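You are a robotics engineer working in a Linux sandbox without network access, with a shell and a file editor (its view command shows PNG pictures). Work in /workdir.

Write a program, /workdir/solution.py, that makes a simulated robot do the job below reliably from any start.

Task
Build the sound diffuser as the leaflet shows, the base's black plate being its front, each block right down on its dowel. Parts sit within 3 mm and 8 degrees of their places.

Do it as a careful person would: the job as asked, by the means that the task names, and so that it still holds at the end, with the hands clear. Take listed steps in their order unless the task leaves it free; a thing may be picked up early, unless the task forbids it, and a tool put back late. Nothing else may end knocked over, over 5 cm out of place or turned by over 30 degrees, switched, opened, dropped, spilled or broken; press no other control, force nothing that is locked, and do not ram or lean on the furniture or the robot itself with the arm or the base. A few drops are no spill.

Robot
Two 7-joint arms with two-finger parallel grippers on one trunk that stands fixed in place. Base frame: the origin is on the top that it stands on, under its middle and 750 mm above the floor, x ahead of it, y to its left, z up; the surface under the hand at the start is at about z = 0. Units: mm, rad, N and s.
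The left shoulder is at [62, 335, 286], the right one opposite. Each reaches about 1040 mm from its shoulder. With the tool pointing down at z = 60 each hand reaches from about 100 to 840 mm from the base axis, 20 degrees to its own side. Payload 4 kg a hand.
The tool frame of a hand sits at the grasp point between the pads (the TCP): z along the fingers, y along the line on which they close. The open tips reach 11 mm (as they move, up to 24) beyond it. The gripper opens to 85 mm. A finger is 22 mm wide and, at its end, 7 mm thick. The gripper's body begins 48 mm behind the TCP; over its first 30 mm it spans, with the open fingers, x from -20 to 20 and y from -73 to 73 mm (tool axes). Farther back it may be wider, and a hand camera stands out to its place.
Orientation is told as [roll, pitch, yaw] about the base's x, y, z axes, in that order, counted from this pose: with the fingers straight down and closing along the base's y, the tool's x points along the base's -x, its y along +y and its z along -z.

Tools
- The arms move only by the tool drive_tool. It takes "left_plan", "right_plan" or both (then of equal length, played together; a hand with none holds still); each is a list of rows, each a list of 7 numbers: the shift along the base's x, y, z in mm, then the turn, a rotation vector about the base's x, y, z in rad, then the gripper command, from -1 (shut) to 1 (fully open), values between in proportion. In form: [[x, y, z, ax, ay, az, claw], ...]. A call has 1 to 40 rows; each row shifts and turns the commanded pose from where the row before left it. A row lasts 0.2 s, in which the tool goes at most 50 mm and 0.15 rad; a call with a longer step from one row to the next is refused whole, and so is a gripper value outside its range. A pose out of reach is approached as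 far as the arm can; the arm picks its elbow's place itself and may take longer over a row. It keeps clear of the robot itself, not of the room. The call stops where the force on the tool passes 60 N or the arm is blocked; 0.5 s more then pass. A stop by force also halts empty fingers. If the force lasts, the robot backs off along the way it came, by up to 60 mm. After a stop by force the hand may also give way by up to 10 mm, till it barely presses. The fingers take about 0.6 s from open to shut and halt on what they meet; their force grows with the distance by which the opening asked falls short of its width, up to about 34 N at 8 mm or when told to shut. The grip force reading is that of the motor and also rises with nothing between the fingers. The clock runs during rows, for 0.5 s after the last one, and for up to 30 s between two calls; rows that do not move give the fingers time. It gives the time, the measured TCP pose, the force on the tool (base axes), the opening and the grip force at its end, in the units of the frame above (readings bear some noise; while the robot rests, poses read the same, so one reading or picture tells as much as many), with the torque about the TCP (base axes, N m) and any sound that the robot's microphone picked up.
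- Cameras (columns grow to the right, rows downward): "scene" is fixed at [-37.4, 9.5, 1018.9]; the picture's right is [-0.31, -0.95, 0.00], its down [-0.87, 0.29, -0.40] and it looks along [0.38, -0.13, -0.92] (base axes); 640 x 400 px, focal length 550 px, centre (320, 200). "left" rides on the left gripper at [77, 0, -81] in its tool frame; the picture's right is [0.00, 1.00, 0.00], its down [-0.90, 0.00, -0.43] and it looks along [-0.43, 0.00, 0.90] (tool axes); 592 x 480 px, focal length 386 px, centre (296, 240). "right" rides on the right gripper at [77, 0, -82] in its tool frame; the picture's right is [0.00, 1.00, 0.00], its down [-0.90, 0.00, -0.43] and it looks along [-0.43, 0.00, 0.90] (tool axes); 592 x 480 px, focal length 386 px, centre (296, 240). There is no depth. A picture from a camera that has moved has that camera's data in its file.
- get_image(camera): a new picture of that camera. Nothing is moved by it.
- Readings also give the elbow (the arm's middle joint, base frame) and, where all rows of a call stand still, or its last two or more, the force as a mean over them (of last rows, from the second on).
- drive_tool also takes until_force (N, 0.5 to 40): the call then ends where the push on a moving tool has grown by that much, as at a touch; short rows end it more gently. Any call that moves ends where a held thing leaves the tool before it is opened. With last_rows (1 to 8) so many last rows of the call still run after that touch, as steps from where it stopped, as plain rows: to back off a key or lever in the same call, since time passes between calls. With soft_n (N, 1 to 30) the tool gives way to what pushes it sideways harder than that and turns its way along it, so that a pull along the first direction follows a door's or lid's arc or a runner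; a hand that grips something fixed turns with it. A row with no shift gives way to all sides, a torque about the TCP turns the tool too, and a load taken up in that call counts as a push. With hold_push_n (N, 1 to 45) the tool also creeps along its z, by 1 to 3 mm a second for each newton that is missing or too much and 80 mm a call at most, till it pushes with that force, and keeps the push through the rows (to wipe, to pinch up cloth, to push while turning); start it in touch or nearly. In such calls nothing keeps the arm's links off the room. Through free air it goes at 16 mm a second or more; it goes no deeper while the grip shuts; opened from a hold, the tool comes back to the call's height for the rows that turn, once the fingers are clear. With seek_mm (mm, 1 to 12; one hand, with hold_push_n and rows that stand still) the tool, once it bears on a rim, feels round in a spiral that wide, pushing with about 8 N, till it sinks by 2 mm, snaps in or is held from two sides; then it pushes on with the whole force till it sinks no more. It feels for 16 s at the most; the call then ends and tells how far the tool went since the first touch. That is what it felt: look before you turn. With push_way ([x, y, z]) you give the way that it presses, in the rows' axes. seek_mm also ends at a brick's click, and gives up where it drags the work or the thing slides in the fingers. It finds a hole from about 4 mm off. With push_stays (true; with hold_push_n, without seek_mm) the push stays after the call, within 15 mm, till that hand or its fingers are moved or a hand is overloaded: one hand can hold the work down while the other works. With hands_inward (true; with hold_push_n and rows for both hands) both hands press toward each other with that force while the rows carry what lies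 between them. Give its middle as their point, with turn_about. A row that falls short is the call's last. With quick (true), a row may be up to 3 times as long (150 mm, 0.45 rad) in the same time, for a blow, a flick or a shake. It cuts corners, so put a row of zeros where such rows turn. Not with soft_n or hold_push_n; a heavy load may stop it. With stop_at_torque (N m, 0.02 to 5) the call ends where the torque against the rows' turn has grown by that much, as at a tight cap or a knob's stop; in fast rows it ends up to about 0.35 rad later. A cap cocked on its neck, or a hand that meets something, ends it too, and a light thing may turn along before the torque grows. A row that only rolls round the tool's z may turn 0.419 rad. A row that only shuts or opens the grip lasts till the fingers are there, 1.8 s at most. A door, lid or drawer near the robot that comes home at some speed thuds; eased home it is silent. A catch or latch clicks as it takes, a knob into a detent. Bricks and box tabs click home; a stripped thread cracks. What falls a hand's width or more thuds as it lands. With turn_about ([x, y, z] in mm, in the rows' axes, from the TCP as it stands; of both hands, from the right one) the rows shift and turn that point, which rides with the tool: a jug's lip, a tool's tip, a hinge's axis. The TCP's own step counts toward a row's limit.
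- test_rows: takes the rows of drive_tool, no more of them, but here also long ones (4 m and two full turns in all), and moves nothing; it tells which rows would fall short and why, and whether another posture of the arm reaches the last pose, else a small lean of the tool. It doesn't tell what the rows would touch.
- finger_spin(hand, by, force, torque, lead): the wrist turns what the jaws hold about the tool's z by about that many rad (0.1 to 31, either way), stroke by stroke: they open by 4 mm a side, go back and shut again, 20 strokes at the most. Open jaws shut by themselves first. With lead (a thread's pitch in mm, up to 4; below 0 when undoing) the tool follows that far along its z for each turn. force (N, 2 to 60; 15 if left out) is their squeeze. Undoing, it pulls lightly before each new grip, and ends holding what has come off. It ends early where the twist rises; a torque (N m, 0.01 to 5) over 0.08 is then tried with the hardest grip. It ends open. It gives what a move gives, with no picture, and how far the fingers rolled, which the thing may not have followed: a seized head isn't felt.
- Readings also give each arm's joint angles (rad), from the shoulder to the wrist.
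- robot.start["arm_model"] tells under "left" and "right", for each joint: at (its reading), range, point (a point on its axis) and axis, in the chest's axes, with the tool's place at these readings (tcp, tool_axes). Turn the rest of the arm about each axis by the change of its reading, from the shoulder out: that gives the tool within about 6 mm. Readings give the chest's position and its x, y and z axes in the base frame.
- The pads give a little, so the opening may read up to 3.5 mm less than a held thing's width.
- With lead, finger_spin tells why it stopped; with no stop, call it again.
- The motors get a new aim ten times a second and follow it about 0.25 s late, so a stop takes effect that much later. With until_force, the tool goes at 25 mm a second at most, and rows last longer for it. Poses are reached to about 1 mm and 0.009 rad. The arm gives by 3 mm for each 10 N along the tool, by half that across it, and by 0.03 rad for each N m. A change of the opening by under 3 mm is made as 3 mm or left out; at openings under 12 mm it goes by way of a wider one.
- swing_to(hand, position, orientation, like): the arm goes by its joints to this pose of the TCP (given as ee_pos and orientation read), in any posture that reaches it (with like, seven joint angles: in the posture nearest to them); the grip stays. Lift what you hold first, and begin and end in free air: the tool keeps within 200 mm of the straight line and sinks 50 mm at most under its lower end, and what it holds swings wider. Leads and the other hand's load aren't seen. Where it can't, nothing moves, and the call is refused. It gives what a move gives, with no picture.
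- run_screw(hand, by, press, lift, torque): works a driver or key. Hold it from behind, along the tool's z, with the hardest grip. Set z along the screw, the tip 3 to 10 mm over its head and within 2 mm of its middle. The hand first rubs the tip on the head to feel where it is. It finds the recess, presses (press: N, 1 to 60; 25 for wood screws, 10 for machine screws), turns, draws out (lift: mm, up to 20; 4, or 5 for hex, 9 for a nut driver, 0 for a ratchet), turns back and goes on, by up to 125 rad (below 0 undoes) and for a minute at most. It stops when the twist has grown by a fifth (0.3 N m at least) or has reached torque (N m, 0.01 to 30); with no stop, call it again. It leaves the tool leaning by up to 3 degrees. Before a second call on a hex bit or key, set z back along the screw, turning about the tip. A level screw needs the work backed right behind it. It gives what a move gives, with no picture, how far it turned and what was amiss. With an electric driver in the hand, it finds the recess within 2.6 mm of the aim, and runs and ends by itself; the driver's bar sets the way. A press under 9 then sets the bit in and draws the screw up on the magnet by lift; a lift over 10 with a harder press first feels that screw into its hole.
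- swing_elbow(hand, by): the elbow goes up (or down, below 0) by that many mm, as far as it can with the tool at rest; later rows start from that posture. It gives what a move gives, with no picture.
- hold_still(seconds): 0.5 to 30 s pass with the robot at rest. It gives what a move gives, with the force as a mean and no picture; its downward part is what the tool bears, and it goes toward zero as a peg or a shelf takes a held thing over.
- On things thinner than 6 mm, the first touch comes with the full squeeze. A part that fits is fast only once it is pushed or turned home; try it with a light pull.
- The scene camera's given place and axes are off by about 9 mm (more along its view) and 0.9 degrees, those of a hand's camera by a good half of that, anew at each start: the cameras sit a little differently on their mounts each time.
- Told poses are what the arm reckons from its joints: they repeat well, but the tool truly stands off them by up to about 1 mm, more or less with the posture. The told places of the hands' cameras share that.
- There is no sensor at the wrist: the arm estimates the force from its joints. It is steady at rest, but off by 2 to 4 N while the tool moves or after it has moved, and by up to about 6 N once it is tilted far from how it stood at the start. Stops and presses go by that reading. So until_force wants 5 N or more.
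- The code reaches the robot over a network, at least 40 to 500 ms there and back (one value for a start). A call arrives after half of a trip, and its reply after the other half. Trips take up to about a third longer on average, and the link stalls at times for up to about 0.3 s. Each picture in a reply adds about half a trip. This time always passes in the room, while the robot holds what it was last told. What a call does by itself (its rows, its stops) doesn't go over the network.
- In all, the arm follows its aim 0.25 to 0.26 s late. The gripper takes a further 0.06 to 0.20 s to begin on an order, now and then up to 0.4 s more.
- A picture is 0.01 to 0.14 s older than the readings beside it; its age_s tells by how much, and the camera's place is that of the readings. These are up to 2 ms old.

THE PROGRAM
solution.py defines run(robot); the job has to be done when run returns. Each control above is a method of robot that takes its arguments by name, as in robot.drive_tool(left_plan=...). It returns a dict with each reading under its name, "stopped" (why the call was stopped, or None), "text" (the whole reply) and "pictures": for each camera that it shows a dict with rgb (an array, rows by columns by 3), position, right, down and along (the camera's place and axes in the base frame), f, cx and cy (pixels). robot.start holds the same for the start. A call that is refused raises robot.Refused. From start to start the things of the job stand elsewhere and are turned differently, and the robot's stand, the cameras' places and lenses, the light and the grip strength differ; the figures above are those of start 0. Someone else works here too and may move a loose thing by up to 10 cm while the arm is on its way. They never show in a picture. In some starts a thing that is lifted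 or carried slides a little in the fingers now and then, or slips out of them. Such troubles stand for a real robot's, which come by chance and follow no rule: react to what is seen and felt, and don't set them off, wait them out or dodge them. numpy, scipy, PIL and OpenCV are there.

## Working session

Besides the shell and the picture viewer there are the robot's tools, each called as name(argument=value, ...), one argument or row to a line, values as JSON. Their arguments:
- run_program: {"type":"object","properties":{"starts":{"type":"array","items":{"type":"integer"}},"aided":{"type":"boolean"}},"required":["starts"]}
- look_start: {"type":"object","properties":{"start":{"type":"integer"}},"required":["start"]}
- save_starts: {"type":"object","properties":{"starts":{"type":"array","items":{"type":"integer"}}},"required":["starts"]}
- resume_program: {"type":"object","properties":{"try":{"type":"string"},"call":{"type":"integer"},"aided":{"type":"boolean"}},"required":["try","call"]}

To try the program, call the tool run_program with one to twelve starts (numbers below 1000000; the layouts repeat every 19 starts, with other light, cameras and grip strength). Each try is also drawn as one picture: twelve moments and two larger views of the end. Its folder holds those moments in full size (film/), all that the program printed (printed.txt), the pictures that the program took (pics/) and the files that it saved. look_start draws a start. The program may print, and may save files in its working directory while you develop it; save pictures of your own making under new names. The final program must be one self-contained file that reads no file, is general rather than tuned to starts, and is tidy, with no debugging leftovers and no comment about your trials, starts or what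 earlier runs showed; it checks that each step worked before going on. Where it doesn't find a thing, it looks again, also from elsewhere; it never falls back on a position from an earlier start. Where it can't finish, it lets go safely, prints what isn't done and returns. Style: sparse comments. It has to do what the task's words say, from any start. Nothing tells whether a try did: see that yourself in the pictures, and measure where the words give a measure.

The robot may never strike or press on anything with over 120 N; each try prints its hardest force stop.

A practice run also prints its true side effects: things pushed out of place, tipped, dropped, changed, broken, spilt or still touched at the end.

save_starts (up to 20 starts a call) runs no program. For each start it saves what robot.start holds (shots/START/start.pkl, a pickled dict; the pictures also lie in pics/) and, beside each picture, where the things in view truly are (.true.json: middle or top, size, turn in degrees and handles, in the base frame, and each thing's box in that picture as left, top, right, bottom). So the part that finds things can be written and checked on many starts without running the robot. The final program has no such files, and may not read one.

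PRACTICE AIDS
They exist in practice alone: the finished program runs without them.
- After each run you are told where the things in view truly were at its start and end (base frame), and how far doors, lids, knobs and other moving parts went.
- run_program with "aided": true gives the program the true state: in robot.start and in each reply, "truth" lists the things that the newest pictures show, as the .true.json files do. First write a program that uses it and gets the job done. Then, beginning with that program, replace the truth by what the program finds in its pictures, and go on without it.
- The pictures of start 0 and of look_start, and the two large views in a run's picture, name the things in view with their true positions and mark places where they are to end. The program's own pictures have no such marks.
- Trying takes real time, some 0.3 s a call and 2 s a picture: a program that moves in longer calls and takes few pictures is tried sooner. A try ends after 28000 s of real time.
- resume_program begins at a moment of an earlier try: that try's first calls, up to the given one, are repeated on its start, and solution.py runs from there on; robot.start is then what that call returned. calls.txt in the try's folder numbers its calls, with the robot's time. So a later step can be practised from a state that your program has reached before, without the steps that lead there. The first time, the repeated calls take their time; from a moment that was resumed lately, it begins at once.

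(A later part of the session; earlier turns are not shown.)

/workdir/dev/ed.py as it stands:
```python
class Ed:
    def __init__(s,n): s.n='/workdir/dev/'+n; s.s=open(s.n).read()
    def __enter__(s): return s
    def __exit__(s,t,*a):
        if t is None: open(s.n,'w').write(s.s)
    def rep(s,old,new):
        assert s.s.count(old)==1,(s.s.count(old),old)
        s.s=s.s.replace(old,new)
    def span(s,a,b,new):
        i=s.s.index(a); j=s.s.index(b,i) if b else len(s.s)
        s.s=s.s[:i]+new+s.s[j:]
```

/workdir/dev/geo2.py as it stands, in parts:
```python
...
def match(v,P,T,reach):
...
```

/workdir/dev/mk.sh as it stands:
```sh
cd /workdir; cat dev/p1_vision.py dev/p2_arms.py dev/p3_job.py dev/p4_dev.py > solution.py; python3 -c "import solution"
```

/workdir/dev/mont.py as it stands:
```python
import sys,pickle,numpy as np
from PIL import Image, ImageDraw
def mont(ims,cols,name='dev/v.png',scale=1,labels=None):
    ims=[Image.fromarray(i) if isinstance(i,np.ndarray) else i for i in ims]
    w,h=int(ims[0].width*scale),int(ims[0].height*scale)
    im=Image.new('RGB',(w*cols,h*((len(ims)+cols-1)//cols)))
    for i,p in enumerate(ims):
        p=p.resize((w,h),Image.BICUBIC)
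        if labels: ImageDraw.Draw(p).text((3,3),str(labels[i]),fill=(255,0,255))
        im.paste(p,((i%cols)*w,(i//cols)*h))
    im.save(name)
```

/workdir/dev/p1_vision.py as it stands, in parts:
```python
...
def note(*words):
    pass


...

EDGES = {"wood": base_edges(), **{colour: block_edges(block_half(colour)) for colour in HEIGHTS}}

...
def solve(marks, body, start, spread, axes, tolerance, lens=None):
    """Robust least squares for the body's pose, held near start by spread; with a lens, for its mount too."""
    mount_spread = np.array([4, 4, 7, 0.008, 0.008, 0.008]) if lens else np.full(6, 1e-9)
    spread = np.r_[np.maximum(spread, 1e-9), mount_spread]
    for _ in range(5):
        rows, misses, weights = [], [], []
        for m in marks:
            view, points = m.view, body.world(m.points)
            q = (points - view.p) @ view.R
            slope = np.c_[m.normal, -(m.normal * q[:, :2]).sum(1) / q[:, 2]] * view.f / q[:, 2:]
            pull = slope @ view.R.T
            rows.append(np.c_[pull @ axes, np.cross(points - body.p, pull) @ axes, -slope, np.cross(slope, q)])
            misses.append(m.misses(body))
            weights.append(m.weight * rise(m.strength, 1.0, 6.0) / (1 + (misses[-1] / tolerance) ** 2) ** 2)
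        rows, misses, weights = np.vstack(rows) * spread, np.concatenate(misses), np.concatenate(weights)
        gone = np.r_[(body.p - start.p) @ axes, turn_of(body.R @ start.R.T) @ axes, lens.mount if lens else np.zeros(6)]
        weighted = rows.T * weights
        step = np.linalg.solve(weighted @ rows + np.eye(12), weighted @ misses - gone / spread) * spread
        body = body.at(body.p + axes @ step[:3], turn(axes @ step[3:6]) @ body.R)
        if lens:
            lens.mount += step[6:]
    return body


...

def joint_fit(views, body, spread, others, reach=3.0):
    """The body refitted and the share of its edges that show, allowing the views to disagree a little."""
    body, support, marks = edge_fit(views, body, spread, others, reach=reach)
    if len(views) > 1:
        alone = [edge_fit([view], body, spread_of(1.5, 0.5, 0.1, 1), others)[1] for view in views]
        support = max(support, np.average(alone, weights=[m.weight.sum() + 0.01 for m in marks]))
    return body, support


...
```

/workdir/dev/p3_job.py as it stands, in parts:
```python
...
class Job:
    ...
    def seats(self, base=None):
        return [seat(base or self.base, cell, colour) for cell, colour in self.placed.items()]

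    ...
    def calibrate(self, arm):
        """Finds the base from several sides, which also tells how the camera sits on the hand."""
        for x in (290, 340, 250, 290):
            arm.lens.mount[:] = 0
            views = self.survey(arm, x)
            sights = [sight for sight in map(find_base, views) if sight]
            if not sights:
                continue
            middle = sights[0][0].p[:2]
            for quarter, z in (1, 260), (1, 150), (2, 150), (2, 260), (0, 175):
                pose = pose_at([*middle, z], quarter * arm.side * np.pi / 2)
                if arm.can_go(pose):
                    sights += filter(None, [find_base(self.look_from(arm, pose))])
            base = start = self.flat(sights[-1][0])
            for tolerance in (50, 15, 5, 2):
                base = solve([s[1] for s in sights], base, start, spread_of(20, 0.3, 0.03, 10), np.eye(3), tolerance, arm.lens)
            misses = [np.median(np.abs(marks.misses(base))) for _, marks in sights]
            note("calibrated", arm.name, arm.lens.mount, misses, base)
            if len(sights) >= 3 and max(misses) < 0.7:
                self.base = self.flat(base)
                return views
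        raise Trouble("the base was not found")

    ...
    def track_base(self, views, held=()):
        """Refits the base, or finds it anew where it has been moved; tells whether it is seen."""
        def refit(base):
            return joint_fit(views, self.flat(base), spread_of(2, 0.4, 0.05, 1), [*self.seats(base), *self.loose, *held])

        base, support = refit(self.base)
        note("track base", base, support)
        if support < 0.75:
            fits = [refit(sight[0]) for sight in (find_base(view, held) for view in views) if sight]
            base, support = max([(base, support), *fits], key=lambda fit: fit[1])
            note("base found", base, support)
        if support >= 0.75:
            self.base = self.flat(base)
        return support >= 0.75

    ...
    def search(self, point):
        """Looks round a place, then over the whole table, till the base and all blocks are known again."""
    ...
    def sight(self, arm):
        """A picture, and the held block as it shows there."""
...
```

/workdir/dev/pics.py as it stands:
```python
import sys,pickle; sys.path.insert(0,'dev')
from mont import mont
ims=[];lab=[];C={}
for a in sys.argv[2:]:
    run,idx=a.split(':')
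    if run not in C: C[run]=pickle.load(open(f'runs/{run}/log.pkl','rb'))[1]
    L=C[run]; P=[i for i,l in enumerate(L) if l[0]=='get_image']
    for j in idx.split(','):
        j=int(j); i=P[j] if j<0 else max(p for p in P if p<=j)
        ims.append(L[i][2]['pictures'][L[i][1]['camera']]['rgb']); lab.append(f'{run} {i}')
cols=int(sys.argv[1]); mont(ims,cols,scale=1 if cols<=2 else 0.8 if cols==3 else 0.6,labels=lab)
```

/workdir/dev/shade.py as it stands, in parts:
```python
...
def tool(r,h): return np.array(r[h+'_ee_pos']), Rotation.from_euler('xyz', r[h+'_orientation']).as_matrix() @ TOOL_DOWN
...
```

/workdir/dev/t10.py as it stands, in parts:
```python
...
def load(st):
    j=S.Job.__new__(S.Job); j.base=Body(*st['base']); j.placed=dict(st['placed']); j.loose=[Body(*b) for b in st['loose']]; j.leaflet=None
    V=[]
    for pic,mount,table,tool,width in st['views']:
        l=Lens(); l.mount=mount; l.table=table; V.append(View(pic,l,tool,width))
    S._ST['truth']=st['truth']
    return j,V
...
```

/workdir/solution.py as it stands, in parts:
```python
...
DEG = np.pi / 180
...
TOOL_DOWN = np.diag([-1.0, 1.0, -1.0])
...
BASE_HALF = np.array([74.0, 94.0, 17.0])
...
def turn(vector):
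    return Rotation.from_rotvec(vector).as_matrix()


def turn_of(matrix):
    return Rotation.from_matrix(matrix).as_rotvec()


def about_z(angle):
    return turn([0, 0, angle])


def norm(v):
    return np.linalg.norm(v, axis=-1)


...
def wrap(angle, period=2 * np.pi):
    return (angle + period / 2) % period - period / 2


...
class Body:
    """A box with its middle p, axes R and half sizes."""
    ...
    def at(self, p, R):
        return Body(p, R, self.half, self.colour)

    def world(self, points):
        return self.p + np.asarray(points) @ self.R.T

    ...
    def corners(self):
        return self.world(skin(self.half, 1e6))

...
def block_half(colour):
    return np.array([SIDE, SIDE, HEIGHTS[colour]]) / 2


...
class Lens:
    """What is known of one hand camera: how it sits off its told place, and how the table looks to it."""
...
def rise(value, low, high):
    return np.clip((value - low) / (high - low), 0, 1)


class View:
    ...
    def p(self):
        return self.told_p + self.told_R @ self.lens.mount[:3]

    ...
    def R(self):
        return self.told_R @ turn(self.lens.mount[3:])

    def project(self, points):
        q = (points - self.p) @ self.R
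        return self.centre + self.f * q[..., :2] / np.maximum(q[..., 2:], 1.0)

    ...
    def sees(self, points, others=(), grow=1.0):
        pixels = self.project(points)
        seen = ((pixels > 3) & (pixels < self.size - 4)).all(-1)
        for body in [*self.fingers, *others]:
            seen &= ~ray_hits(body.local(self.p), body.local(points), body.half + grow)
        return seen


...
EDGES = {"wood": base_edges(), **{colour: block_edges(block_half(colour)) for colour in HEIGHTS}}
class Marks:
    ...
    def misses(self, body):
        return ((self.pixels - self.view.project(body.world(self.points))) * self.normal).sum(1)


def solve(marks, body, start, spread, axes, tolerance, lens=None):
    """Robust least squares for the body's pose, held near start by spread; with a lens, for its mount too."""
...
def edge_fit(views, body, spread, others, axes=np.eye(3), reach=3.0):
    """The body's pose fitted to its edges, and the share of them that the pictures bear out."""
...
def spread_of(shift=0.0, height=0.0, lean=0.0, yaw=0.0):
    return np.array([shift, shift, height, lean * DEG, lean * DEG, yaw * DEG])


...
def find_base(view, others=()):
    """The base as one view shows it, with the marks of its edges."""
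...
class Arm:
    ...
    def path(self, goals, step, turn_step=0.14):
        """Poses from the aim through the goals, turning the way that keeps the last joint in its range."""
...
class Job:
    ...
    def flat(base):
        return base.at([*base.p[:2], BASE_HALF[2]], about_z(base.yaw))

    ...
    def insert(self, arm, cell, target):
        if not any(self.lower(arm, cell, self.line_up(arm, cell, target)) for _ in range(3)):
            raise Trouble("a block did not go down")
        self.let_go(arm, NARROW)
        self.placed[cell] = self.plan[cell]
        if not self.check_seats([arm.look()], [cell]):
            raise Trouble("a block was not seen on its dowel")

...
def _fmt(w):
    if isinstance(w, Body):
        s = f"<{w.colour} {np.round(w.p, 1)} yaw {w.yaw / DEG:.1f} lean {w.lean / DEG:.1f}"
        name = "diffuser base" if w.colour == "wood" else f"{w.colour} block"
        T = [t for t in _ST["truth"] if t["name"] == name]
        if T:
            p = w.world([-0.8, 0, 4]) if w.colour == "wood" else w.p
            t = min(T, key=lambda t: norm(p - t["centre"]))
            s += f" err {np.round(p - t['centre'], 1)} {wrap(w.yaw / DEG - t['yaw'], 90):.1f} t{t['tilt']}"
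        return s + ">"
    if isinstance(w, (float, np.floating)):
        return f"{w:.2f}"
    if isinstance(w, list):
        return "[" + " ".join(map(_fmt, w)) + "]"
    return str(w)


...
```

```bash
cd /workdir && grep -H calibrated runs/01[67]*/notes.txt runs/021*/notes.txt | sed -E 's/runs\///; s/\/notes.txt:\[[0-9]+\] calibrated//; s/<wood.*err//' | tr -s ' ' | cut -c1-150
```

```text
016_start0 left [-0.21 2.09 -0.36 0. -0. -0.01] [0.18 0.24 0.20 0.16 0.12 0.24] [0.1 1. 0.2] -0.2 t0>
016_start0 right [-3.24 3.25 5.62 -0. -0. -0.01] [0.13 0.17 0.15 0.12 0.08 0.11] [-0.2 0.9 -0. ] 0.1 t0>
016_start1 left [ 5.38 -1.53 -2.08 -0. -0.01 -0. ] [0.17 0.15 0.11 0.11 0.19 0.16] [-0.2 -1.2 0.5] 0.0 t0>
016_start1 right [ 2.21 0.48 0.79 -0. -0. 0.01] [0.30 0.16 0.26 0.22 0.17 0.18] [ 0. -0.7 -0.8] -0.6 t0>
016_start2 left [-4.36 -0.6 2.45 0. -0. -0. ] [0.13 0.14 0.10 0.14 0.12 0.10] [ 0.7 0.2 -0. ] 0.4 t0>
016_start2 right [-0.42 -2.03 -1.84 0.01 0.01 -0. ] [0.16 0.13 0.21 0.20 0.12 0.17] [-0.1 0.6 0.1] 0.2 t0>
016_start3 left [ 4.15 2.34 6.63 -0. 0. -0.01] [0.24 0.22 0.28 0.26 0.24 0.25 0.28] [ 1. -0.6 0.3] -0.1 t0>
016_start3 right [-2.01 1.92 -3.17 -0.01 -0.01 -0. ] [0.28 0.24 0.20 0.21 0.20 0.30] [ 0.1 -0.5 -0.1] 0.1 t0>
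016_start4 left [-0.57 -2.62 4.16 0. -0. -0. ] [0.20 0.17 0.29 0.22 0.18 0.24] [-0.7 0.9 0.3] -0.2 t0>
016_start4 right [-1.89 -3.12 -9.48 -0. 0.01 0.01] [0.21 0.15 0.13 0.11 0.31 0.17] [ 0.2 0.5 -0.4] 0.2 t0>
016_start6 left [-2.48 -3.49 -1.79 -0. 0.01 0. ] [0.09 0.11 0.12 0.10 0.14 0.12] [-0.5 0.1 0.1] -0.6 t0>
016_start6 right [ 0.74 1.01 4.78 -0.01 -0.01 0.01] [0.17 0.16 0.18 0.15 0.26 0.12] [-0.7 -0. -0.4] -1.0 t0>
016_start8 left [ -3.88 4.67 -11.48 0.01 -0. -0. ] [0.23 0.16 0.11 0.11 0.24 0.14] [ 1.1 -1.2 0.6] 0.1 t0>
016_start8 right [ 0.85 -3.47 -4.34 0.01 0. 0. ] [0.25 0.16 0.27 0.21 0.15 0.22] [ 0.2 -0.8 0.3] 0.2 t0>
016_start9 left [-1.65 0.78 -2.76 -0. 0. -0.01] [0.15 0.47 0.14 0.24 0.60 0.18] [ 0.4 -0.3 0.4] 0.3 t0>
016_start9 right [-0.41 -3.58 1.63 -0. 0.01 -0.02] [0.63 0.21 0.71 0.68 0.54 0.39] [ 0.1 -0.6 0.8] 0.9 t0>
016_start9 right [-1.54 -4.15 1.57 -0. 0.01 -0.02] [0.42 0.25 0.37 0.33 0.48 0.47] [ 0.5 -0.6 0.5] 0.9 t0>
017_start10 left [ 0.65 -6.87 1.13 0. -0.01 -0. ] [0.13 0.30 0.16 0.17 0.18 0.35 0.16] [-0.3 1.4 0. ] 0.2 t0>
017_start10 right [ 0.42 -7.67 -3.93 -0. -0. -0. ] [0.08 0.17 0.20 0.22 0.14 0.12] [-0.2 0.5 -0.1] 0.3 t0>
017_start11 left [ 3.99 -0.22 -4.65 -0.01 0. 0. ] [0.25 0.33 0.32 0.14 0.16 0.21 0.17] [-0.4 -0.1 0.3] -0.0 t0>
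017_start11 right [ 5.88 0.04 -0.63 0.01 -0.01 0.01] [0.22 0.16 0.21 0.23 0.20 0.25] [-0.1 0.3 -0. ] 0.1 t0>
017_start12 left [ 0.08 -3.94 7.4 -0. 0. 0.01] [0.13 0.12 0.15 0.13 0.10 0.22] [0.8 1.3 0.2] 0.1 t0>
017_start12 right [-4.09 -2.02 0.16 0. 0. 0. ] [0.10 0.19 0.17 0.25 0.12 0.15] [0.4 0.6 0. ] 0.7 t0>
017_start13 left [ 3.29 -5.86 6.04 0. -0. 0. ] [0.22 0.24 0.26 0.27 0.32] [-0.4 -0. 0.4] -0.2 t0>
017_start13 right [ 3.18 -4.05 -0.65 0.01 -0.01 0.01] [0.27 0.14 0.18 0.12 0.17 0.16] [ 0.7 0.3 -0.4] -0.4 t0>
017_start14 left [-4.58 -1.33 -2.22 -0.01 0.02 -0.02] [0.36 0.27 0.47 0.30 0.47 0.21] [ 0.9 -2.2 -0.4] 1.2 t0>
017_start14 right [ 0.29 -0.23 -1.67 0. -0.01 -0.02] [0.17 0.15 0.21 0.19 0.15 0.15] [-0. -0.8 0.1] 0.4 t0>
017_start15 left [ 1.34 -1.32 4.84 -0. -0. -0. ] [0.30 0.28 0.26 0.32 0.23 0.37] [ 0.4 -0.8 0.8] -0.1 t0>
017_start15 right [ 1.25 -0.96 6.48 0.01 -0. 0.01] [0.21 0.24 0.30 0.25 0.24 0.15] [-0.2 -1.3 0.2] 0.4 t0>
017_start5 left [ -0.75 0.04 -16.13 0.01 -0. 0. ] [0.26 0.22 0.19 0.20 0.29 0.23 0.20] [-0. -0.9 0.5] -0.5 t0>
017_start5 right [-3.55 4.57 -4.36 -0. -0.01 -0. ] [0.13 0.13 0.19 0.20 0.19 0.17] [ 0. -0.8 -0. ] -0.1 t0>
017_start7 left [ 6.54 0.33 1.8 0. -0. -0.01] [0.27 0.24 0.27 0.31 0.23 0.29] [0.5 0.7 0.6] 0.6 t0>
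017_start7 right [ 2.08 1.04 0.33 0. -0.01 -0. ] [0.24 0.23 0.28 0.27 0.32 0.27] [ 0.4 0. -0.1] 0.4 t0>
021_start13 left [ 2.88 -6.35 6.19 0. 0. 0. ] [0.27 0.32 0.29 0.33 0.21 0.32] [-0.2 -0. 0.1] -0.2 t0>
021_start13 right [ 3.3 -3.72 -0.87 0.01 -0.01 0.01] [0.22 0.14 0.18 0.19 0.33 0.18] [ 0.5 0.3 -0.1] -0.3 t0>
021_start14 left [-4.7 -1.93 -2.24 -0.01 0.02 -0.03] [0.26 0.30 0.44 0.25 0.37 0.32] [ 0.9 -2.2 -0.4] 1.6 t0>
021_start14 right [ 0.12 -0.95 -1.7 0. -0.01 -0.02] [0.18 0.21 0.14 0.20 0.19 0.15] [-0. -0.8 0.1] 0.3 t0>
021_start16 left [-1.8 -1.37 14.16 0.01 -0. 0.01] [0.15 0.19 0.21 0.13 0.10] [ 0.2 1.2 -0.3] -0.1 t0>
021_start16 right [ 0.66 -2.54 5.48 -0. -0. -0.01] [0.26 0.21 0.43 0.21 0.19 0.30] [0.4 0.7 0.1] 0.3 t0>
021_start18 left [ -4.28 -4.32 -13.07 -0. -0. -0. ] [0.14 0.18] [ 0.7 -0. -0. ] -0.3 t0>
021_start5 left [ -0.94 0.05 -16.34 0.01 0. -0. ] [0.23 0.36 0.13 0.16 0.16 0.45 0.14] [ 0.1 -0.8 0.7] -0.4 t0>
021_start5 right [-3.07 4.57 -4.48 -0. -0.01 0.01] [0.22 0.16 0.26 0.32 0.11 0.19] [-0. -0.8 0. ] -0.6 t0>
021_start7 left [ 6.23 -0.11 2.32 0. -0. -0. ] [0.29 0.26 0.36 0.29 0.28 0.38] [0.4 0.7 0.1] 0.4 t0>
021_start7 right [ 1.91 1.21 0.38 0. -0. -0. ] [0.19 0.29 0.29 0.24 0.28 0.24] [ 0.5 0.2 -0.2] 0.5 t0>
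```

```bash
cd /workdir && python3 - <<'EOF'
import pickle
st,L=pickle.load(open('runs/021_start14/log.pkl','rb'))
print([i for i,l in enumerate(L[:35]) if l[0]=='get_image'])
EOF
python3 dev/pics.py 4 021_start14:$(python3 -c "
import pickle
st,L=pickle.load(open('runs/021_start14/log.pkl','rb'))
print(','.join(str(i) for i,l in enumerate(L[:35]) if l[0]=='get_image'))")
```

```text
[8, 12, 14, 18, 21, 25, 28, 33]
```

View /workdir/dev/v.png

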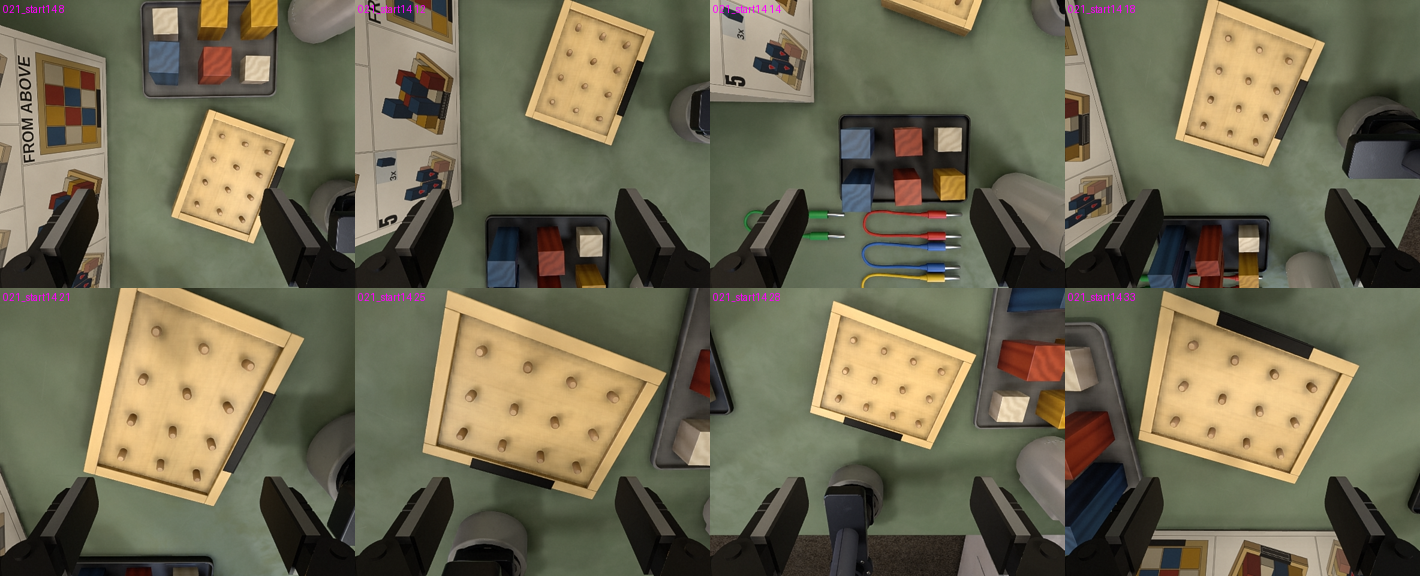

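```bash
cd /workdir && cat > dev/views.py <<'EOF'
import sys,pickle; sys.path.insert(0,'.'); sys.path.insert(0,'dev')
from solution import *
from mont import mont
def load(run,upto=10**9,only=None):
    st,L=pickle.load(open(f'runs/{run}/log.pkl','rb')); R=dict(st); lens={'left':Lens(),'right':Lens()}; V={}
    for i,(n,k,r) in enumerate(L[:upto]):
        R.update(r)
        if n!='get_image': continue
        h=k['camera']
        if only is not None and i not in only and lens[h].table is not None: continue
        v=View(r['pictures'][h],lens[h],(np.array(R[h+'_ee_pos']),Rotation.from_euler('xyz',R[h+'_orientation']).as_matrix()@TOOL_DOWN),R[h+'_gripper_width'])
        v.rgb,v.hand,v.truth,v.age,v.joints=r['pictures'][h]['rgb'],h,r.get('truth'),r['pictures'][h].get('age_s'),R[h+'_joint angles']; V[i]=v
    return V,lens
def draw(v,bodies,s=2):
    im=cv2.resize(v.rgb,None,fx=s,fy=s,interpolation=cv2.INTER_CUBIC)
    for b,c in bodies:
        for q in (v.project(b.world(EDGES[b.colour][:,:3]))+0.5)*s-0.5: cv2.circle(im,tuple(int(round(x)) for x in q),1,c,-1)
    return im
EOF
cat > /tmp/q.py <<'EOF'
import sys; sys.path.insert(0,'dev')
from views import *
V,lens=load('021_start14',640,only=[8,12,14,18,21,25,28,33,624,626,635])
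S=[(i,find_base(V[i])) for i in (8,12,18,21,25,28,33)]
for i,s in S:
    v=V[i]; print(i,s and (s[0].p.round(1),round(s[0].yaw/DEG,2),round(s[0].lean/DEG,2)),v.age,((v.told_p-v.tool[0])@v.tool[1]).round(2),np.round(v.joints,2))
lens['left'].mount[:]=[-4.7,-1.93,-2.24,-0.008,0.018,-0.028]
b=Body([204,-56.5,17],about_z(-17.4*DEG),BASE_HALF,'wood')
mont([draw(V[i],[(b,(255,0,255))],1) for i in (626,635)],2)
EOF
python3 /tmp/q.py
```

```text
8 None 0.079 [ 77.97   0.29 -82.12] [ 0.94  0.26 -0.04  1.64 -0.22  0.97  0.7 ]
12 (array([201.4, -59.5,  14.1]), np.float64(-19.15), np.float64(0.47)) 0.094 [ 77.28  -0.24 -81.92] [-0.08 -0.01 -0.68  1.96 -0.35  1.02  1.13]
18 (array([201.3, -60.9,  15. ]), np.float64(-19.21), np.float64(0.48)) 0.085 [ 76.87  -0.11 -83.21] [ 0.63  0.42 -0.85  1.64  0.34  1.24  0.02]
21 (array([200. , -60.4,  14.7]), np.float64(-19.28), np.float64(0.5)) 0.1 [ 77.17  -0.16 -82.15] [ 0.71  0.56 -0.75  1.83  0.47  0.93 -0.09]
25 (array([199.4, -61.5,  14.4]), np.float64(-19.31), np.float64(0.47)) 0.09 [ 76.81   0.76 -81.9 ] [ 0.96  0.47 -0.36  1.84  0.22  0.87 -1.42]
28 (array([200.8, -61.2,  14.6]), np.float64(-19.22), np.float64(0.48)) 0.098 [ 76.67   0.66 -82.05] [ 0.93  0.33 -0.4   1.65  0.14  1.2  -1.35]
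33 (array([201.5, -61.6,  14.7]), np.float64(-19.19), np.float64(0.33)) 0.099 [ 77.2   -0.87 -82.4 ] [ 0.52  0.66 -1.1   1.79  0.66  1.11  1.29]Traceback (most recent call last):
  File "/tmp/q.py", line 9, in <module>
    mont([draw(V[i],[(b,(255,0,255))],1) for i in (626,635)],2)
               ~^^^
KeyError: 626
```

View /workdir/dev/v.png

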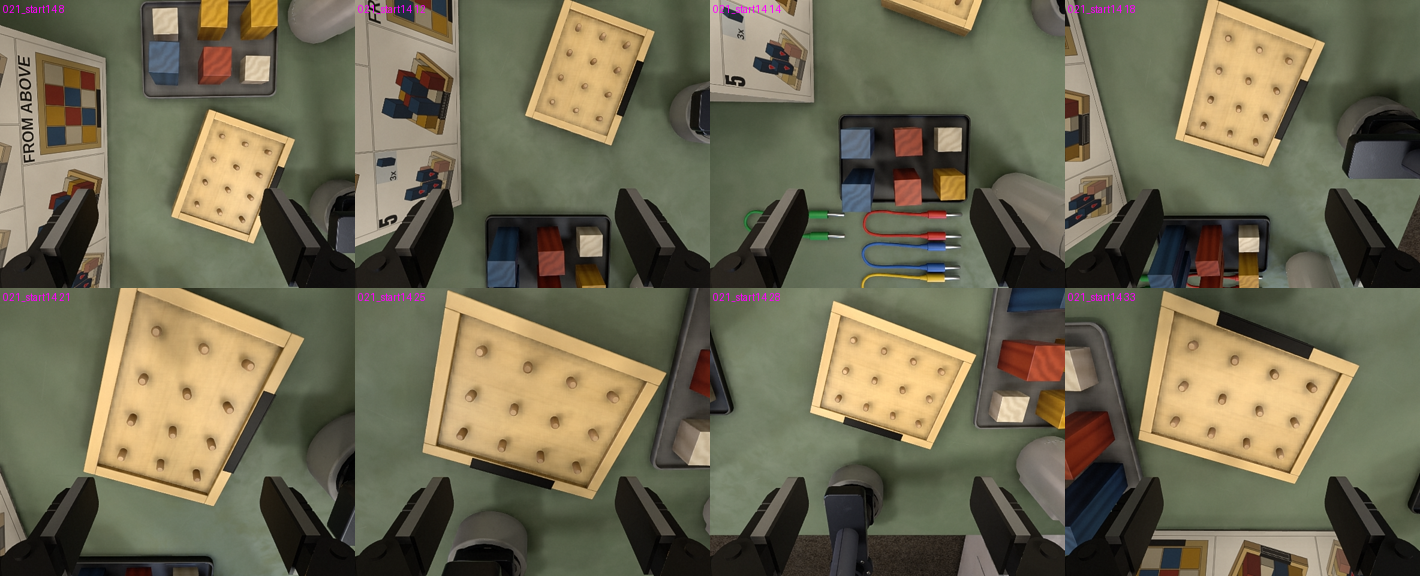

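```bash
cd /workdir && export OMP_NUM_THREADS=1 OPENBLAS_NUM_THREADS=1 && cat > dev/t15.py <<'EOF'
import sys,glob; sys.path.insert(0,'dev')
from views import *
import solution as S
def solve2(marks, body, start, spread, axes, tolerance, lens, sig, ms):
    spread = np.r_[np.maximum(spread, 1e-9), ms]
    for _ in range(5):
        gone = np.r_[(body.p - start.p) @ axes, turn_of(body.R @ start.R.T) @ axes, lens.mount]
        H,g=np.eye(12),-gone/spread
        for m in marks:
            view, points = m.view, body.world(m.points)
            q = (points - view.p) @ view.R
            slope = np.c_[m.normal, -(m.normal * q[:, :2]).sum(1) / q[:, 2]] * view.f / q[:, 2:]
            pull = slope @ view.R.T
            rows=np.c_[pull @ axes, np.cross(points - body.p, pull) @ axes, -slope, np.cross(slope, q)]*spread
            miss=m.misses(body); w=m.weight * rise(m.strength, 1.0, 6.0) / (1 + (miss / tolerance) ** 2) ** 2
            W=rows.T*w
            if sig:
                N=pull*sig; W=W-(W@N)@np.linalg.solve((N.T*w)@N+np.eye(3),N.T*w)
            H=H+W@rows; g=g+W@miss
        step = np.linalg.solve(H,g) * spread
        body = body.at(body.p + axes @ step[:3], turn(axes @ step[3:6]) @ body.R)
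        lens.mount += step[6:]
    return body
res={}
runs=[d[5:] for d in sorted(glob.glob('runs/01[67]_*')+glob.glob('runs/021_start1[46]'))][int(sys.argv[1])::2]
for run in runs:
    N=[(int(l[1:l.index(']')]),l.split()[2]) for l in open(f'runs/{run}/notes.txt') if ' calibrated ' in l]
    V,lens=load(run,N[-1][0]+1); lead=next(int(l[1:l.index(']')]) for l in open(f'runs/{run}/notes.txt') if ' leaflet ' in l)
    for h in ('left','right'):
        end=next(i for i,x in N if x==h); W=[v for i,v in V.items() if v.hand==h and i<end]
        sights=[s for s in map(find_base,W) if s]; T=[t for v in W for t in v.truth]; tb=next(t for t in T if t['name']=='diffuser base')
        B={tuple(t['centre']):t for t in T if t['name'].endswith('block')}
        B=[Body(t['centre'],about_z(t['yaw']*DEG),block_half(t['name'][:-6]),t['name'][:-6]) for t in B.values()]
        for name,sig,ms in (('old',0,[4,4,7,.008,.008,.008]),('0.3',.3,[4,4,7,.006,.006,.006]),('0.6',.6,[4,4,7,.006,.006,.006]),('1.2',1.2,[4,4,7,.006,.006,.006]),('2.5',2.5,[4,4,7,.006,.006,.006])):
            lens[h].mount[:]=0; base=start=Job.flat(sights[-1][0])
            for tol in (50,15,5,2): base=solve2([s[1] for s in sights],base,start,spread_of(20,.3,.03,10),np.eye(3),tol,lens[h],sig,np.array(ms))
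            E=[]
            for v in W:
                for b in B:
                    o=[x for x in B if x is not b]
                    if v.sees(b.corners(),o).mean()>0.7:
                        f,s,_=edge_fit([v],b,spread_of(4,0.3,0.1,3),o,reach=4)
                        if s>0.8: E.append(norm((f.p-b.p)[:2]))
            res.setdefault(name,[]).append([*(base.world([-0.8,0,4])-tb['centre']),wrap(base.yaw/DEG-tb['yaw'],90),np.sqrt(np.mean(np.square(E))),max(np.median(np.abs(m.misses(base))) for _,m in sights)])
pickle.dump(res,open(f'/tmp/cal{sys.argv[1]}.pkl','wb'))
EOF
(python3 dev/t15.py 0 & python3 dev/t15.py 1; wait); python3 - <<'EOF'
import pickle,numpy as np
np.set_printoptions(precision=2,suppress=True)
a,b=[pickle.load(open(f'/tmp/cal{i}.pkl','rb')) for i in (0,1)]
for k in a:
    A=np.array(a[k]+b[k]); print(k,'rms',np.sqrt(np.nanmean(A**2,0)),'max',np.nanmax(np.abs(A),0),'L-R yaw',np.std(A[::2,3]-A[1::2,3]).round(2))
EOF
```

```text
old rms [0.49 0.91 0.37 0.5  1.58 0.32] max [1.12 2.25 0.82 1.57 3.46 0.71] L-R yaw 0.52
0.3 rms [0.5  0.9  0.09 0.35 1.32 0.39] max [1.04 2.12 0.24 0.79 2.56 0.97] L-R yaw 0.37
0.6 rms [0.5  0.89 0.04 0.33 1.29 0.43] max [1.03 2.02 0.11 0.78 2.21 1.08] L-R yaw 0.35
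1.2 rms [0.5  0.88 0.02 0.35 1.33 0.45] max [1.03 1.95 0.04 0.79 2.31 1.13] L-R yaw 0.35
2.5 rms [0.5  0.89 0.01 0.36 1.41 0.62] max [1.17 1.88 0.03 0.79 2.65 1.13] L-R yaw 0.35
```

```bash
cd /workdir && cat > /tmp/e12.py <<'EOF'
import sys; sys.path.insert(0,'/workdir/dev')
from ed import Ed
with Ed('p1_vision.py') as e:
    e.span('''    mount_spread = np.array(''','''        body = body.at(body.p + axes @ step[:3]''','''    spread = np.maximum(np.r_[spread, MOUNT_SPREAD * bool(lens)], 1e-9)
    for _ in range(5):
        gone = np.r_[(body.p - start.p) @ axes, turn_of(body.R @ start.R.T) @ axes, lens.mount if lens else np.zeros(6)]
        matrix, vector = np.eye(12), -gone / spread
        for m in marks:
            view, points, misses = m.view, body.world(m.points), m.misses(body)
            q = (points - view.p) @ view.R
            slope = np.c_[m.normal, -(m.normal * q[:, :2]).sum(1) / q[:, 2]] * view.f / q[:, 2:]
            pull = slope @ view.R.T
            rows = np.c_[pull @ axes, np.cross(points - body.p, pull) @ axes, -slope, np.cross(slope, q)] * spread
            weights = m.weight * rise(m.strength, 1.0, 6.0) / (1 + (misses / tolerance) ** 2) ** 2
            weighted = rows.T * weights
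            if lens:  # The arm's own error shifts each view a little.
                slack = pull.T * weights
                weighted -= weighted @ pull @ np.linalg.solve(slack @ pull + np.eye(3) / ARM_SPREAD ** 2, slack)
            matrix, vector = matrix + weighted @ rows, vector + weighted @ misses
        step = np.linalg.solve(matrix, vector) * spread
''')
    e.rep('''EDGES = {"wood"''','''MOUNT_SPREAD, ARM_SPREAD = np.array([4, 4, 7, 0.006, 0.006, 0.006]), 0.6
EDGES = {"wood"''')
with Ed('p3_job.py') as e:
    e.rep('max(misses) < 0.7','max(misses) < 2.0')
EOF
python3 /tmp/e12.py; sh dev/mk.sh; cat > /tmp/q.py <<'EOF'
import sys; sys.path.insert(0,'dev')
from views import *
V,lens=load('021_start14',640,only=[623,625,634])
lens['left'].mount[:]=[-4.7,-1.93,-2.24,-0.008,0.018,-0.028]
b=Body([204,-56.5,17],about_z(-17.4*DEG),BASE_HALF,'wood')
mont([draw(V[i],[(b,(255,0,255))],1) for i in (625,634)],2)
EOF
python3 /tmp/q.py; grep -E '^\[6(1[0-9]|2[0-6])\]' runs/021_start14/notes.txt | grep -E 'move|sight|shift' | cut -c1-200
```

```text
[615] move left <blue [ 307.5 -232.8   57. ] yaw -2.9 lean 0.0 err [0.5 0.2 1. ] -0.9 t0> to [255.07 -14.44  80.  ] cost 0.86 87.09 72.56 0.02 0.03 58.00 False
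[624] sight [ 0.18 -1.19  0.12] [ 0.11 -0.13 -0.13] 0.97 <blue [255.8 -14.7 193.8] yaw -17.2 lean 0.2 err [ 1.8 -1.7 -0.2] -0.2 t0>
[624] shift 5.20 0.25
[626] sight [-0.82  0.58  0.31] [ 0.03 -0.06 -0.09] 0.98 <blue [260.2 -11.6 171.9] yaw -17.2 lean 0.3 err [ 1.2 -1.6 -0.1] -0.2 t0>
[626] shift 0.48 0.36
```

View /workdir/dev/v.png

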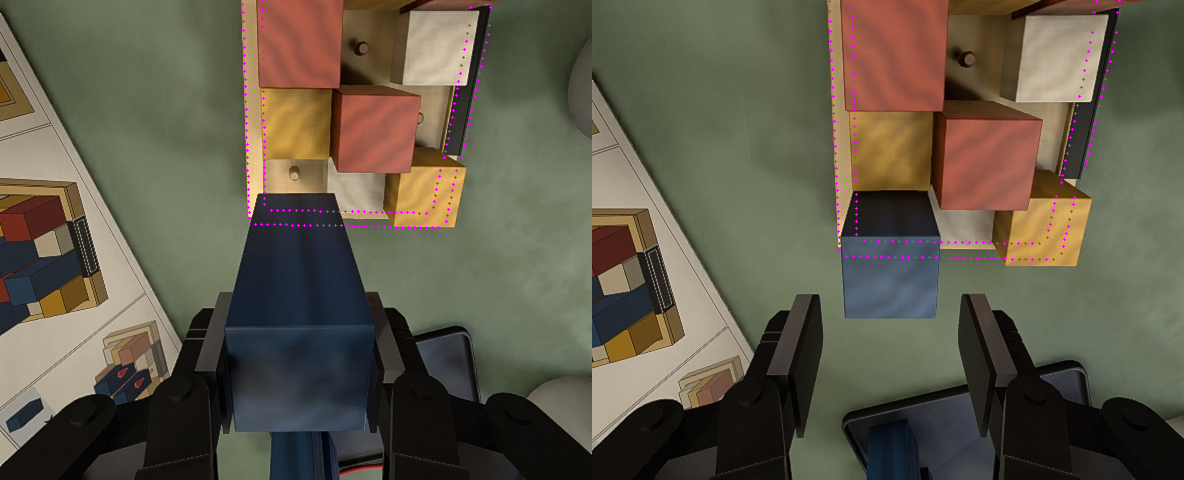

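```bash
cd /workdir && grep -E '^\[5(6[0-9]|7[0-9])\]' runs/021_start13/notes.txt | grep -v -e hole | cut -c1-170; python3 - <<'EOF'
import re,glob,numpy as np
E=[]
for f in glob.glob('runs/01[67]_*/notes.txt')+glob.glob('runs/021*/notes.txt'):
    L=open(f).read().split('\n'); n=0
    for i,l in enumerate(L):
        m=re.search(r'\] seated \(\d, \d\) \[(.*?)\] (\S+) (\S+)',l)
        if m: n+=1; E.append([n,*map(float,m.group(1).split()),float(m.group(2)),float(m.group(3))])
E=np.array(E); np.set_printoptions(precision=2,suppress=True)
for a,b in((1,3),(4,6),(7,9),(10,13)):
    q=E[(E[:,0]>=a)&(E[:,0]<=b)]; print(a,len(q),'xy',np.percentile(np.hypot(q[:,1],q[:,2]),[50,90,98,100]),'yaw',np.percentile(abs(q[:,4]),[50,90,100]),'merit',np.percentile(q[:,5],[0,2,10]))
EOF
```

```text
[560] confirm <blue [ 371.1 -282.1   56.1] yaw 86.9 lean 0.1 err [-0.9 -0.1  0.1] -0.1 t0> [ 0.19 -0.25  0.37] 1.00
[561] gripped 38.10
[566] sight [ 0.19 -0.15  5.61] [-0.34 -0.46  0.06] 0.99 <blue [ 299.5 -124.6  190.5] yaw 168.5 lean 0.4 err [-0.5  0.4 -0.5] 0.5 t0>
[566] track base <wood [ 304.5 -105.8   16.8] yaw -11.3 lean 0.0 err [ 0.7  0.4 -0.2] -0.3 t0> 1.00
[566] shift 1.30 0.49
[568] sight [-0.04 -0.63  0.23] [-0.05  0.01  0.03] 0.99 <blue [ 300.7 -126.4  171.7] yaw 168.4 lean 0.5 err [-0.3 -0.4 -0.3] 0.4 t1>
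[568] track base <wood [ 304.5 -106.    16.7] yaw -11.3 lean 0.0 err [ 0.7  0.2 -0.3] -0.3 t0> 1.00
[568] shift 0.86 0.62
[570] lowered (1, 2) True 13.48 [-0.4  0.4  4. ]
[571] sight [ 0.05  0.26 -0.1 ] [-0.22 -0.21  0.  ] 1.00 <blue [ 300.9 -124.2   93.7] yaw 168.8 lean 0.3 err [-0.1 -0.2 -0.3] -0.2 t0>
[571] track base <wood [ 304.5 -106.    17. ] yaw -11.3 lean 0.0 err [ 0.7  0.2 -0. ] -0.3 t0> 1.00
[571] off [ 0.3   1.44 13.71]
[571] felt
[572] STOP drive_tool stopped in row 3 (right hand): it sank and bears again, or is held from two sides; the commanded pose is now the measured one [[301.90 -127.80 142.1
[574] lowered (1, 2) True -0.09 [ 0.6 -0.4  1.1]
[577] track base <wood [ 304.4 -106.1   16.9] yaw -11.4 lean 0.0 err [ 0.6  0.1 -0.1] -0.4 t0> 1.00
[577] seated (1, 2) [ 0.01 -0.38 -0.03] 0.27 0.97 1
[578] move right <blue [380.3 245.   56.8] yaw 0.1 lean 0.3 err [-0.7 -0.   0.8] 0.1 t0> to [269.15 -78.6   80.  ] cost 1.87 -179.94 168.62 0.05 0.34 58.00 False
1 62 xy [0.29 0.55 0.69 0.76] yaw [0.39 0.79 1.5 ] merit [0.84 0.87 0.95]
4 57 xy [0.31 0.58 0.77 0.91] yaw [0.3  0.72 1.02] merit [0.92 0.92 0.97]
7 57 xy [0.38 0.56 0.85 6.26] yaw [0.25 0.76 1.27] merit [0.84 0.88 0.95]
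10 52 xy [0.35 0.85 1.03 1.31] yaw [0.27 0.87 1.4 ] merit [0.88 0.91 0.94]
```

```bash
cd /workdir && cat > /tmp/e13.py <<'EOF'
import sys; sys.path.insert(0,'/workdir/dev')
from ed import Ed
with Ed('p1_vision.py') as e:
    e.rep('''def joint_fit(''','''def pinned(views, base, others):
    """Whether the views show edges of the base that run both ways."""
    edges = EDGES["wood"]
    seen = np.any([view.sees(base.world(edges[:, :3]), others) for view in views], 0)
    return np.abs(edges[seen, 3:5]).sum(0).min() > 10


def joint_fit(''')
with Ed('p3_job.py') as e:
    e.span('''        def refit(base):''','''            note("base found"''','''        def refit(base, reach=3.0):
            return joint_fit(views, base, spread_of(2, 0.4, 0.05, 1), [*self.seats(base), *self.loose, *held], reach)

        base, support = refit(self.base)
        note("track base", base, support)
        if support < 0.75:
            found = [self.flat(sight[0]) for sight in (find_base(view, held) for view in views) if sight]
            fits = [refit(base) for base in found if pinned(views, base, [*self.seats(base), *held])]
            base, support = max([refit(self.base, 5.0), *fits], key=lambda fit: fit[1])
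''')
EOF
python3 /tmp/e13.py; sh dev/mk.sh; python3 dev/pics.py 4 021_start7:-6,-5,-4,-3,-2,-1; python3 - <<'EOF'
import pickle,numpy as np
for run,idx in (('021_start5',(226,227,232,233)),('021_start16',(281,282,283,512,513,515,143,144))):
    st,L=pickle.load(open(f'/workdir/runs/{run}/log.pkl','rb'))
    for i in idx:
        n,k,r=L[i]
        if n!='drive_tool': print(run,i,n); continue
        key=next(x for x in k if x.endswith('_plan')); h=key[:-5]
        print(run,i,h,len(k[key]),np.round(np.sum(k[key],0)[:6],2),r[h+'_ee_pos'],r[h+'_orientation'],r[h+'_ft_force'],r[h+'_gripper_width'],r[h+'_joint angles'],r['stopped'],[l for l in r['text'].split('\n') if 'short' in l])
EOF
```

```text
021_start5 226 right 2 [ 4.800e-01  2.580e+00 -4.984e+01 -4.000e-02  0.000e+00 -0.000e+00] [246.7, -123.4, 170.1] [-0.009, -0.265, -1.555] [3.1, 6.7, 23.1] 38.4 [0.197, 0.534, -1.108, 2.035, 0.579, 1.208, -0.028] None []
021_start5 227 right 2 [-2.640e+00 -7.790e+00  4.279e+01  4.000e-02 -1.000e-02 -0.000e+00] [242.3, -136.7, 205.2] [-0.007, -0.227, -1.562] [0.1, 1.1, -0.9] 38.4 [0.028, 0.428, -1.229, 2.033, 0.492, 1.237, 0.079] None []
021_start5 232 right 2 [-4.35 -4.05 -8.25  0.18 -0.19 -0.  ] [362.8, -46.4, 92.9] [0.002, -0.002, -2.36] [-1.0, 5.4, 19.7] 38.0 [0.213, 0.709, -0.815, 1.895, 0.686, 0.845, -0.609] None []
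021_start5 233 right 2 [ 2.93 -2.39 -0.94 -0.18  0.2   0.  ] [365.4, -54.2, 84.9] [-0.002, -0.275, -2.353] [0.9, 1.9, 8.4] 38.0 [0.279, 0.873, -0.794, 1.628, 0.576, 1.201, -0.471] None []
021_start16 281 left 16 [ 2.07 14.72 50.78 -0.88 -0.28 -0.95] [164.5, 32.8, 86.0] [-0.005, 0.342, 1.403] [1.2, 0.4, 1.1] 38.0 [0.585, 0.415, -0.541, 2.506, 0.499, 0.0, 0.182] None []
021_start16 282 left 8 [ 1.18  8.41  0.   -0.49  0.23 -0.54] [166.1, 32.8, 85.8] [-0.003, 0.405, 1.335] [1.8, 0.8, 0.4] 38.0 [0.414, 0.473, -0.663, 2.529, 0.117, -0.056, 0.707] None ['left hand out of reach, approached as far as the arm can: row 2 (row 2: joint 4 at its end (1 is at the shoulder); short by 2.0 mm and 0.105 rad)']
021_start16 283 left 1 [-0.14 -0.78 -0.04  0.06 -0.01  0.07] [165.7, 32.0, 86.3] [-0.002, 0.344, 1.401] [1.4, 0.6, 0.7] 38.0 [0.574, 0.419, -0.548, 2.501, 0.045, 0.005, 0.641] None []
021_start16 512 left 1 [0 0 0 0 0 0] [272.4, -71.1, 95.8] [-0.007, -0.588, 1.48] [-1.1, 0.3, -0.6] 38.0 [1.033, 1.007, -0.443, 1.197, 0.524, 1.613, 0.124] None []
021_start16 513 left 2 [-1.000e-02 -3.400e-01 -3.034e+01  0.000e+00 -0.000e+00 -0.000e+00] [272.5, -75.6, 91.6] [-0.033, -0.602, 1.494] [-3.0, 5.1, 49.9] 38.9 [1.056, 1.025, -0.429, 1.175, 0.532, 1.621, 0.112] None []
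021_start16 515 left 3 [ 4.00e-01 -3.80e+00 -6.22e+01  1.00e-02 -2.00e-02 -0.00e+00] [272.5, -75.5, 92.5] [-0.037, -0.606, 1.496] [0.3, 1.3, 2.4] 38.9 [1.052, 1.028, -0.443, 1.171, 0.543, 1.632, 0.101] None []
021_start16 143 right 1 [ 0.71 -0.63  0.   -0.    0.    0.  ] [239.8, 172.6, 117.0] [-0.002, 0.004, -3.121] [1.7, 0.2, -1.4] 58.0 [1.393, 0.717, 0.284, 1.471, -0.222, 0.981, -1.03] None []
021_start16 144 right 11 [-0.000e+00  2.000e-02 -7.468e+01  0.000e+00 -0.000e+00  0.000e+00] [240.5, 173.2, 55.2] [-0.002, 0.002, -3.121] [0.0, -0.1, 0.0] 58.0 [1.386, 0.812, 0.276, 1.52, -0.267, 0.845, -0.993] stopped in row 11 (right hand): the force on the tool changed by as much as was asked; the commanded pose now lies on the row's line, as far along as the tool got []
```

View /workdir/dev/v.png

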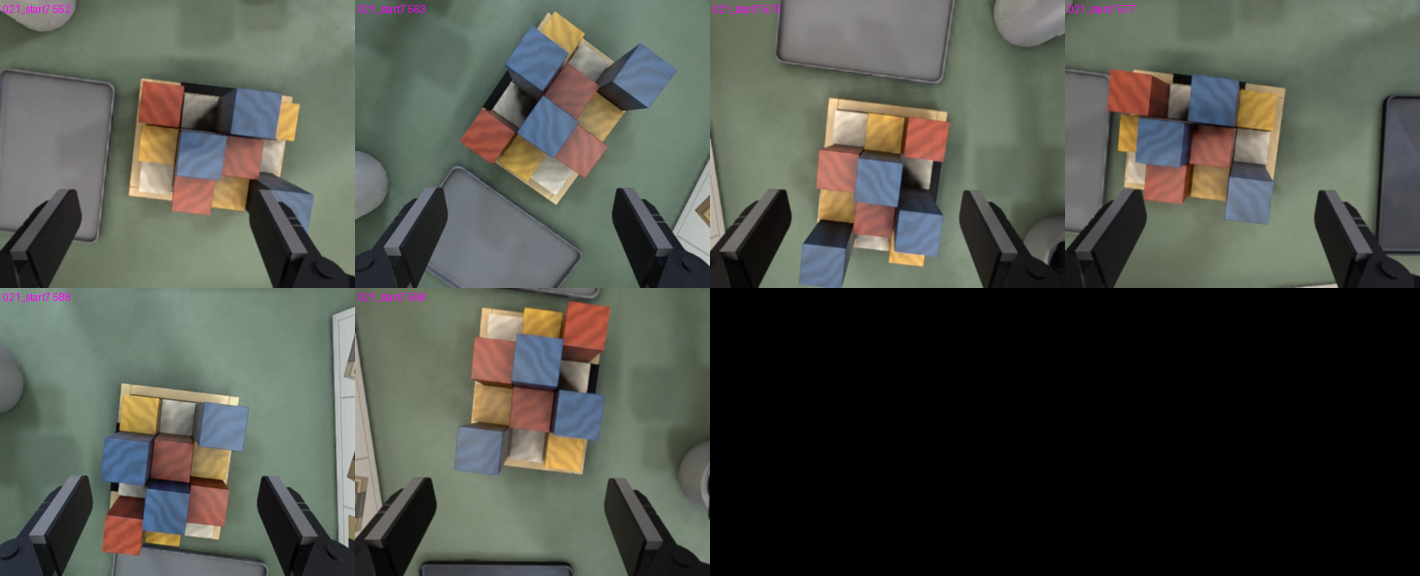

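```bash
cd /workdir && grep -E '^\[(14[5-9]|1[5-8][0-9])\]' runs/021_start16/notes.txt | grep -E 'enter|gone' | cut -c1-170; python3 - <<'EOF'
import re,glob,numpy as np
n=0
for f in sorted(glob.glob('runs/01[67]_*/notes.txt')+glob.glob('runs/021*/notes.txt')):
    for l in open(f):
        m=re.match(r'\[\d+\] sight \[(.*?)\] \[(.*?)\] (\S+) <(\w+).*err (.*)>',l)
        if m:
            n+=1
            if float(m.group(3))<0.88: print(f[5:-10],l.split()[0],m.group(3),m.group(4),m.group(5))
print(n)
EOF
```

```text
[172] enter <white [260.3 195.   21.3] yaw -178.1 lean 0.1 err [ 0.3 -0.   1.3] 0.9 t0> -1 0
016_start8 [407] 0.85 blue [ 0.5 -1.4  0.2] -0.1 t0
017_start13 [403] 0.86 yellow [-0.8  0.7 -0.3] 20.9 t90
017_start15 [397] 0.84 red [-0.4  0.5  0.3] -0.8 t0
017_start5 [213] 0.71 white [ 0.5 -0.1 -1.1] -0.3 t67
017_start5 [215] 0.76 white [-0.4  1.1 -1. ] -0.5 t68
017_start5 [217] 0.82 white [ 0.3  2.2 -2.5] -0.7 t84
017_start5 [219] 0.85 white [-0.1  2.8 -1.9] -0.2 t88
017_start5 [222] 0.79 white [-0.1  3.1 -2.4] -0.7 t89
017_start5 [226] 0.82 white [ 0.2  2.5 -1.9] -0.6 t89
017_start5 [229] 0.85 white [-0.6  2.4 -2.1] -0.1 t89
017_start5 [231] 0.82 white [-0.2  2.3 -2.1] -0.6 t89
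017_start5 [234] 0.82 white [-0.4  2.9 -2. ] -0.6 t89
017_start5 [238] 0.85 white [-0.2  2.4 -1.9] -0.4 t89
017_start5 [241] 0.81 white [-0.2  1.6 -1.2] -0.5 t89
017_start5 [243] 0.82 white [-0.6  2.4 -2.2] -0.5 t85
017_start5 [245] 0.82 white [-0.2  2.9 -1.8] -0.4 t88
017_start5 [248] 0.82 white [ 0.3  2.9 -2.3] -0.4 t89
017_start5 [255] 0.70 white [-2.   1.3 -1.5] -0.4 t89
021_start5 [222] 0.68 red [ 1.1  1.2 23.6] 0.2 t3
021_start5 [224] 0.78 red [ 0.9  4.2 28.1] 0.5 t10
021_start5 [226] 0.66 red [ 1.6  5.2 28.2] 0.5 t15
021_start5 [232] 0.73 red [ 7.   4.8 24.6] 1.0 t23
021_start5 [237] 0.87 red [ 0.4 -1.   1.3] 0.0 t26
627
```

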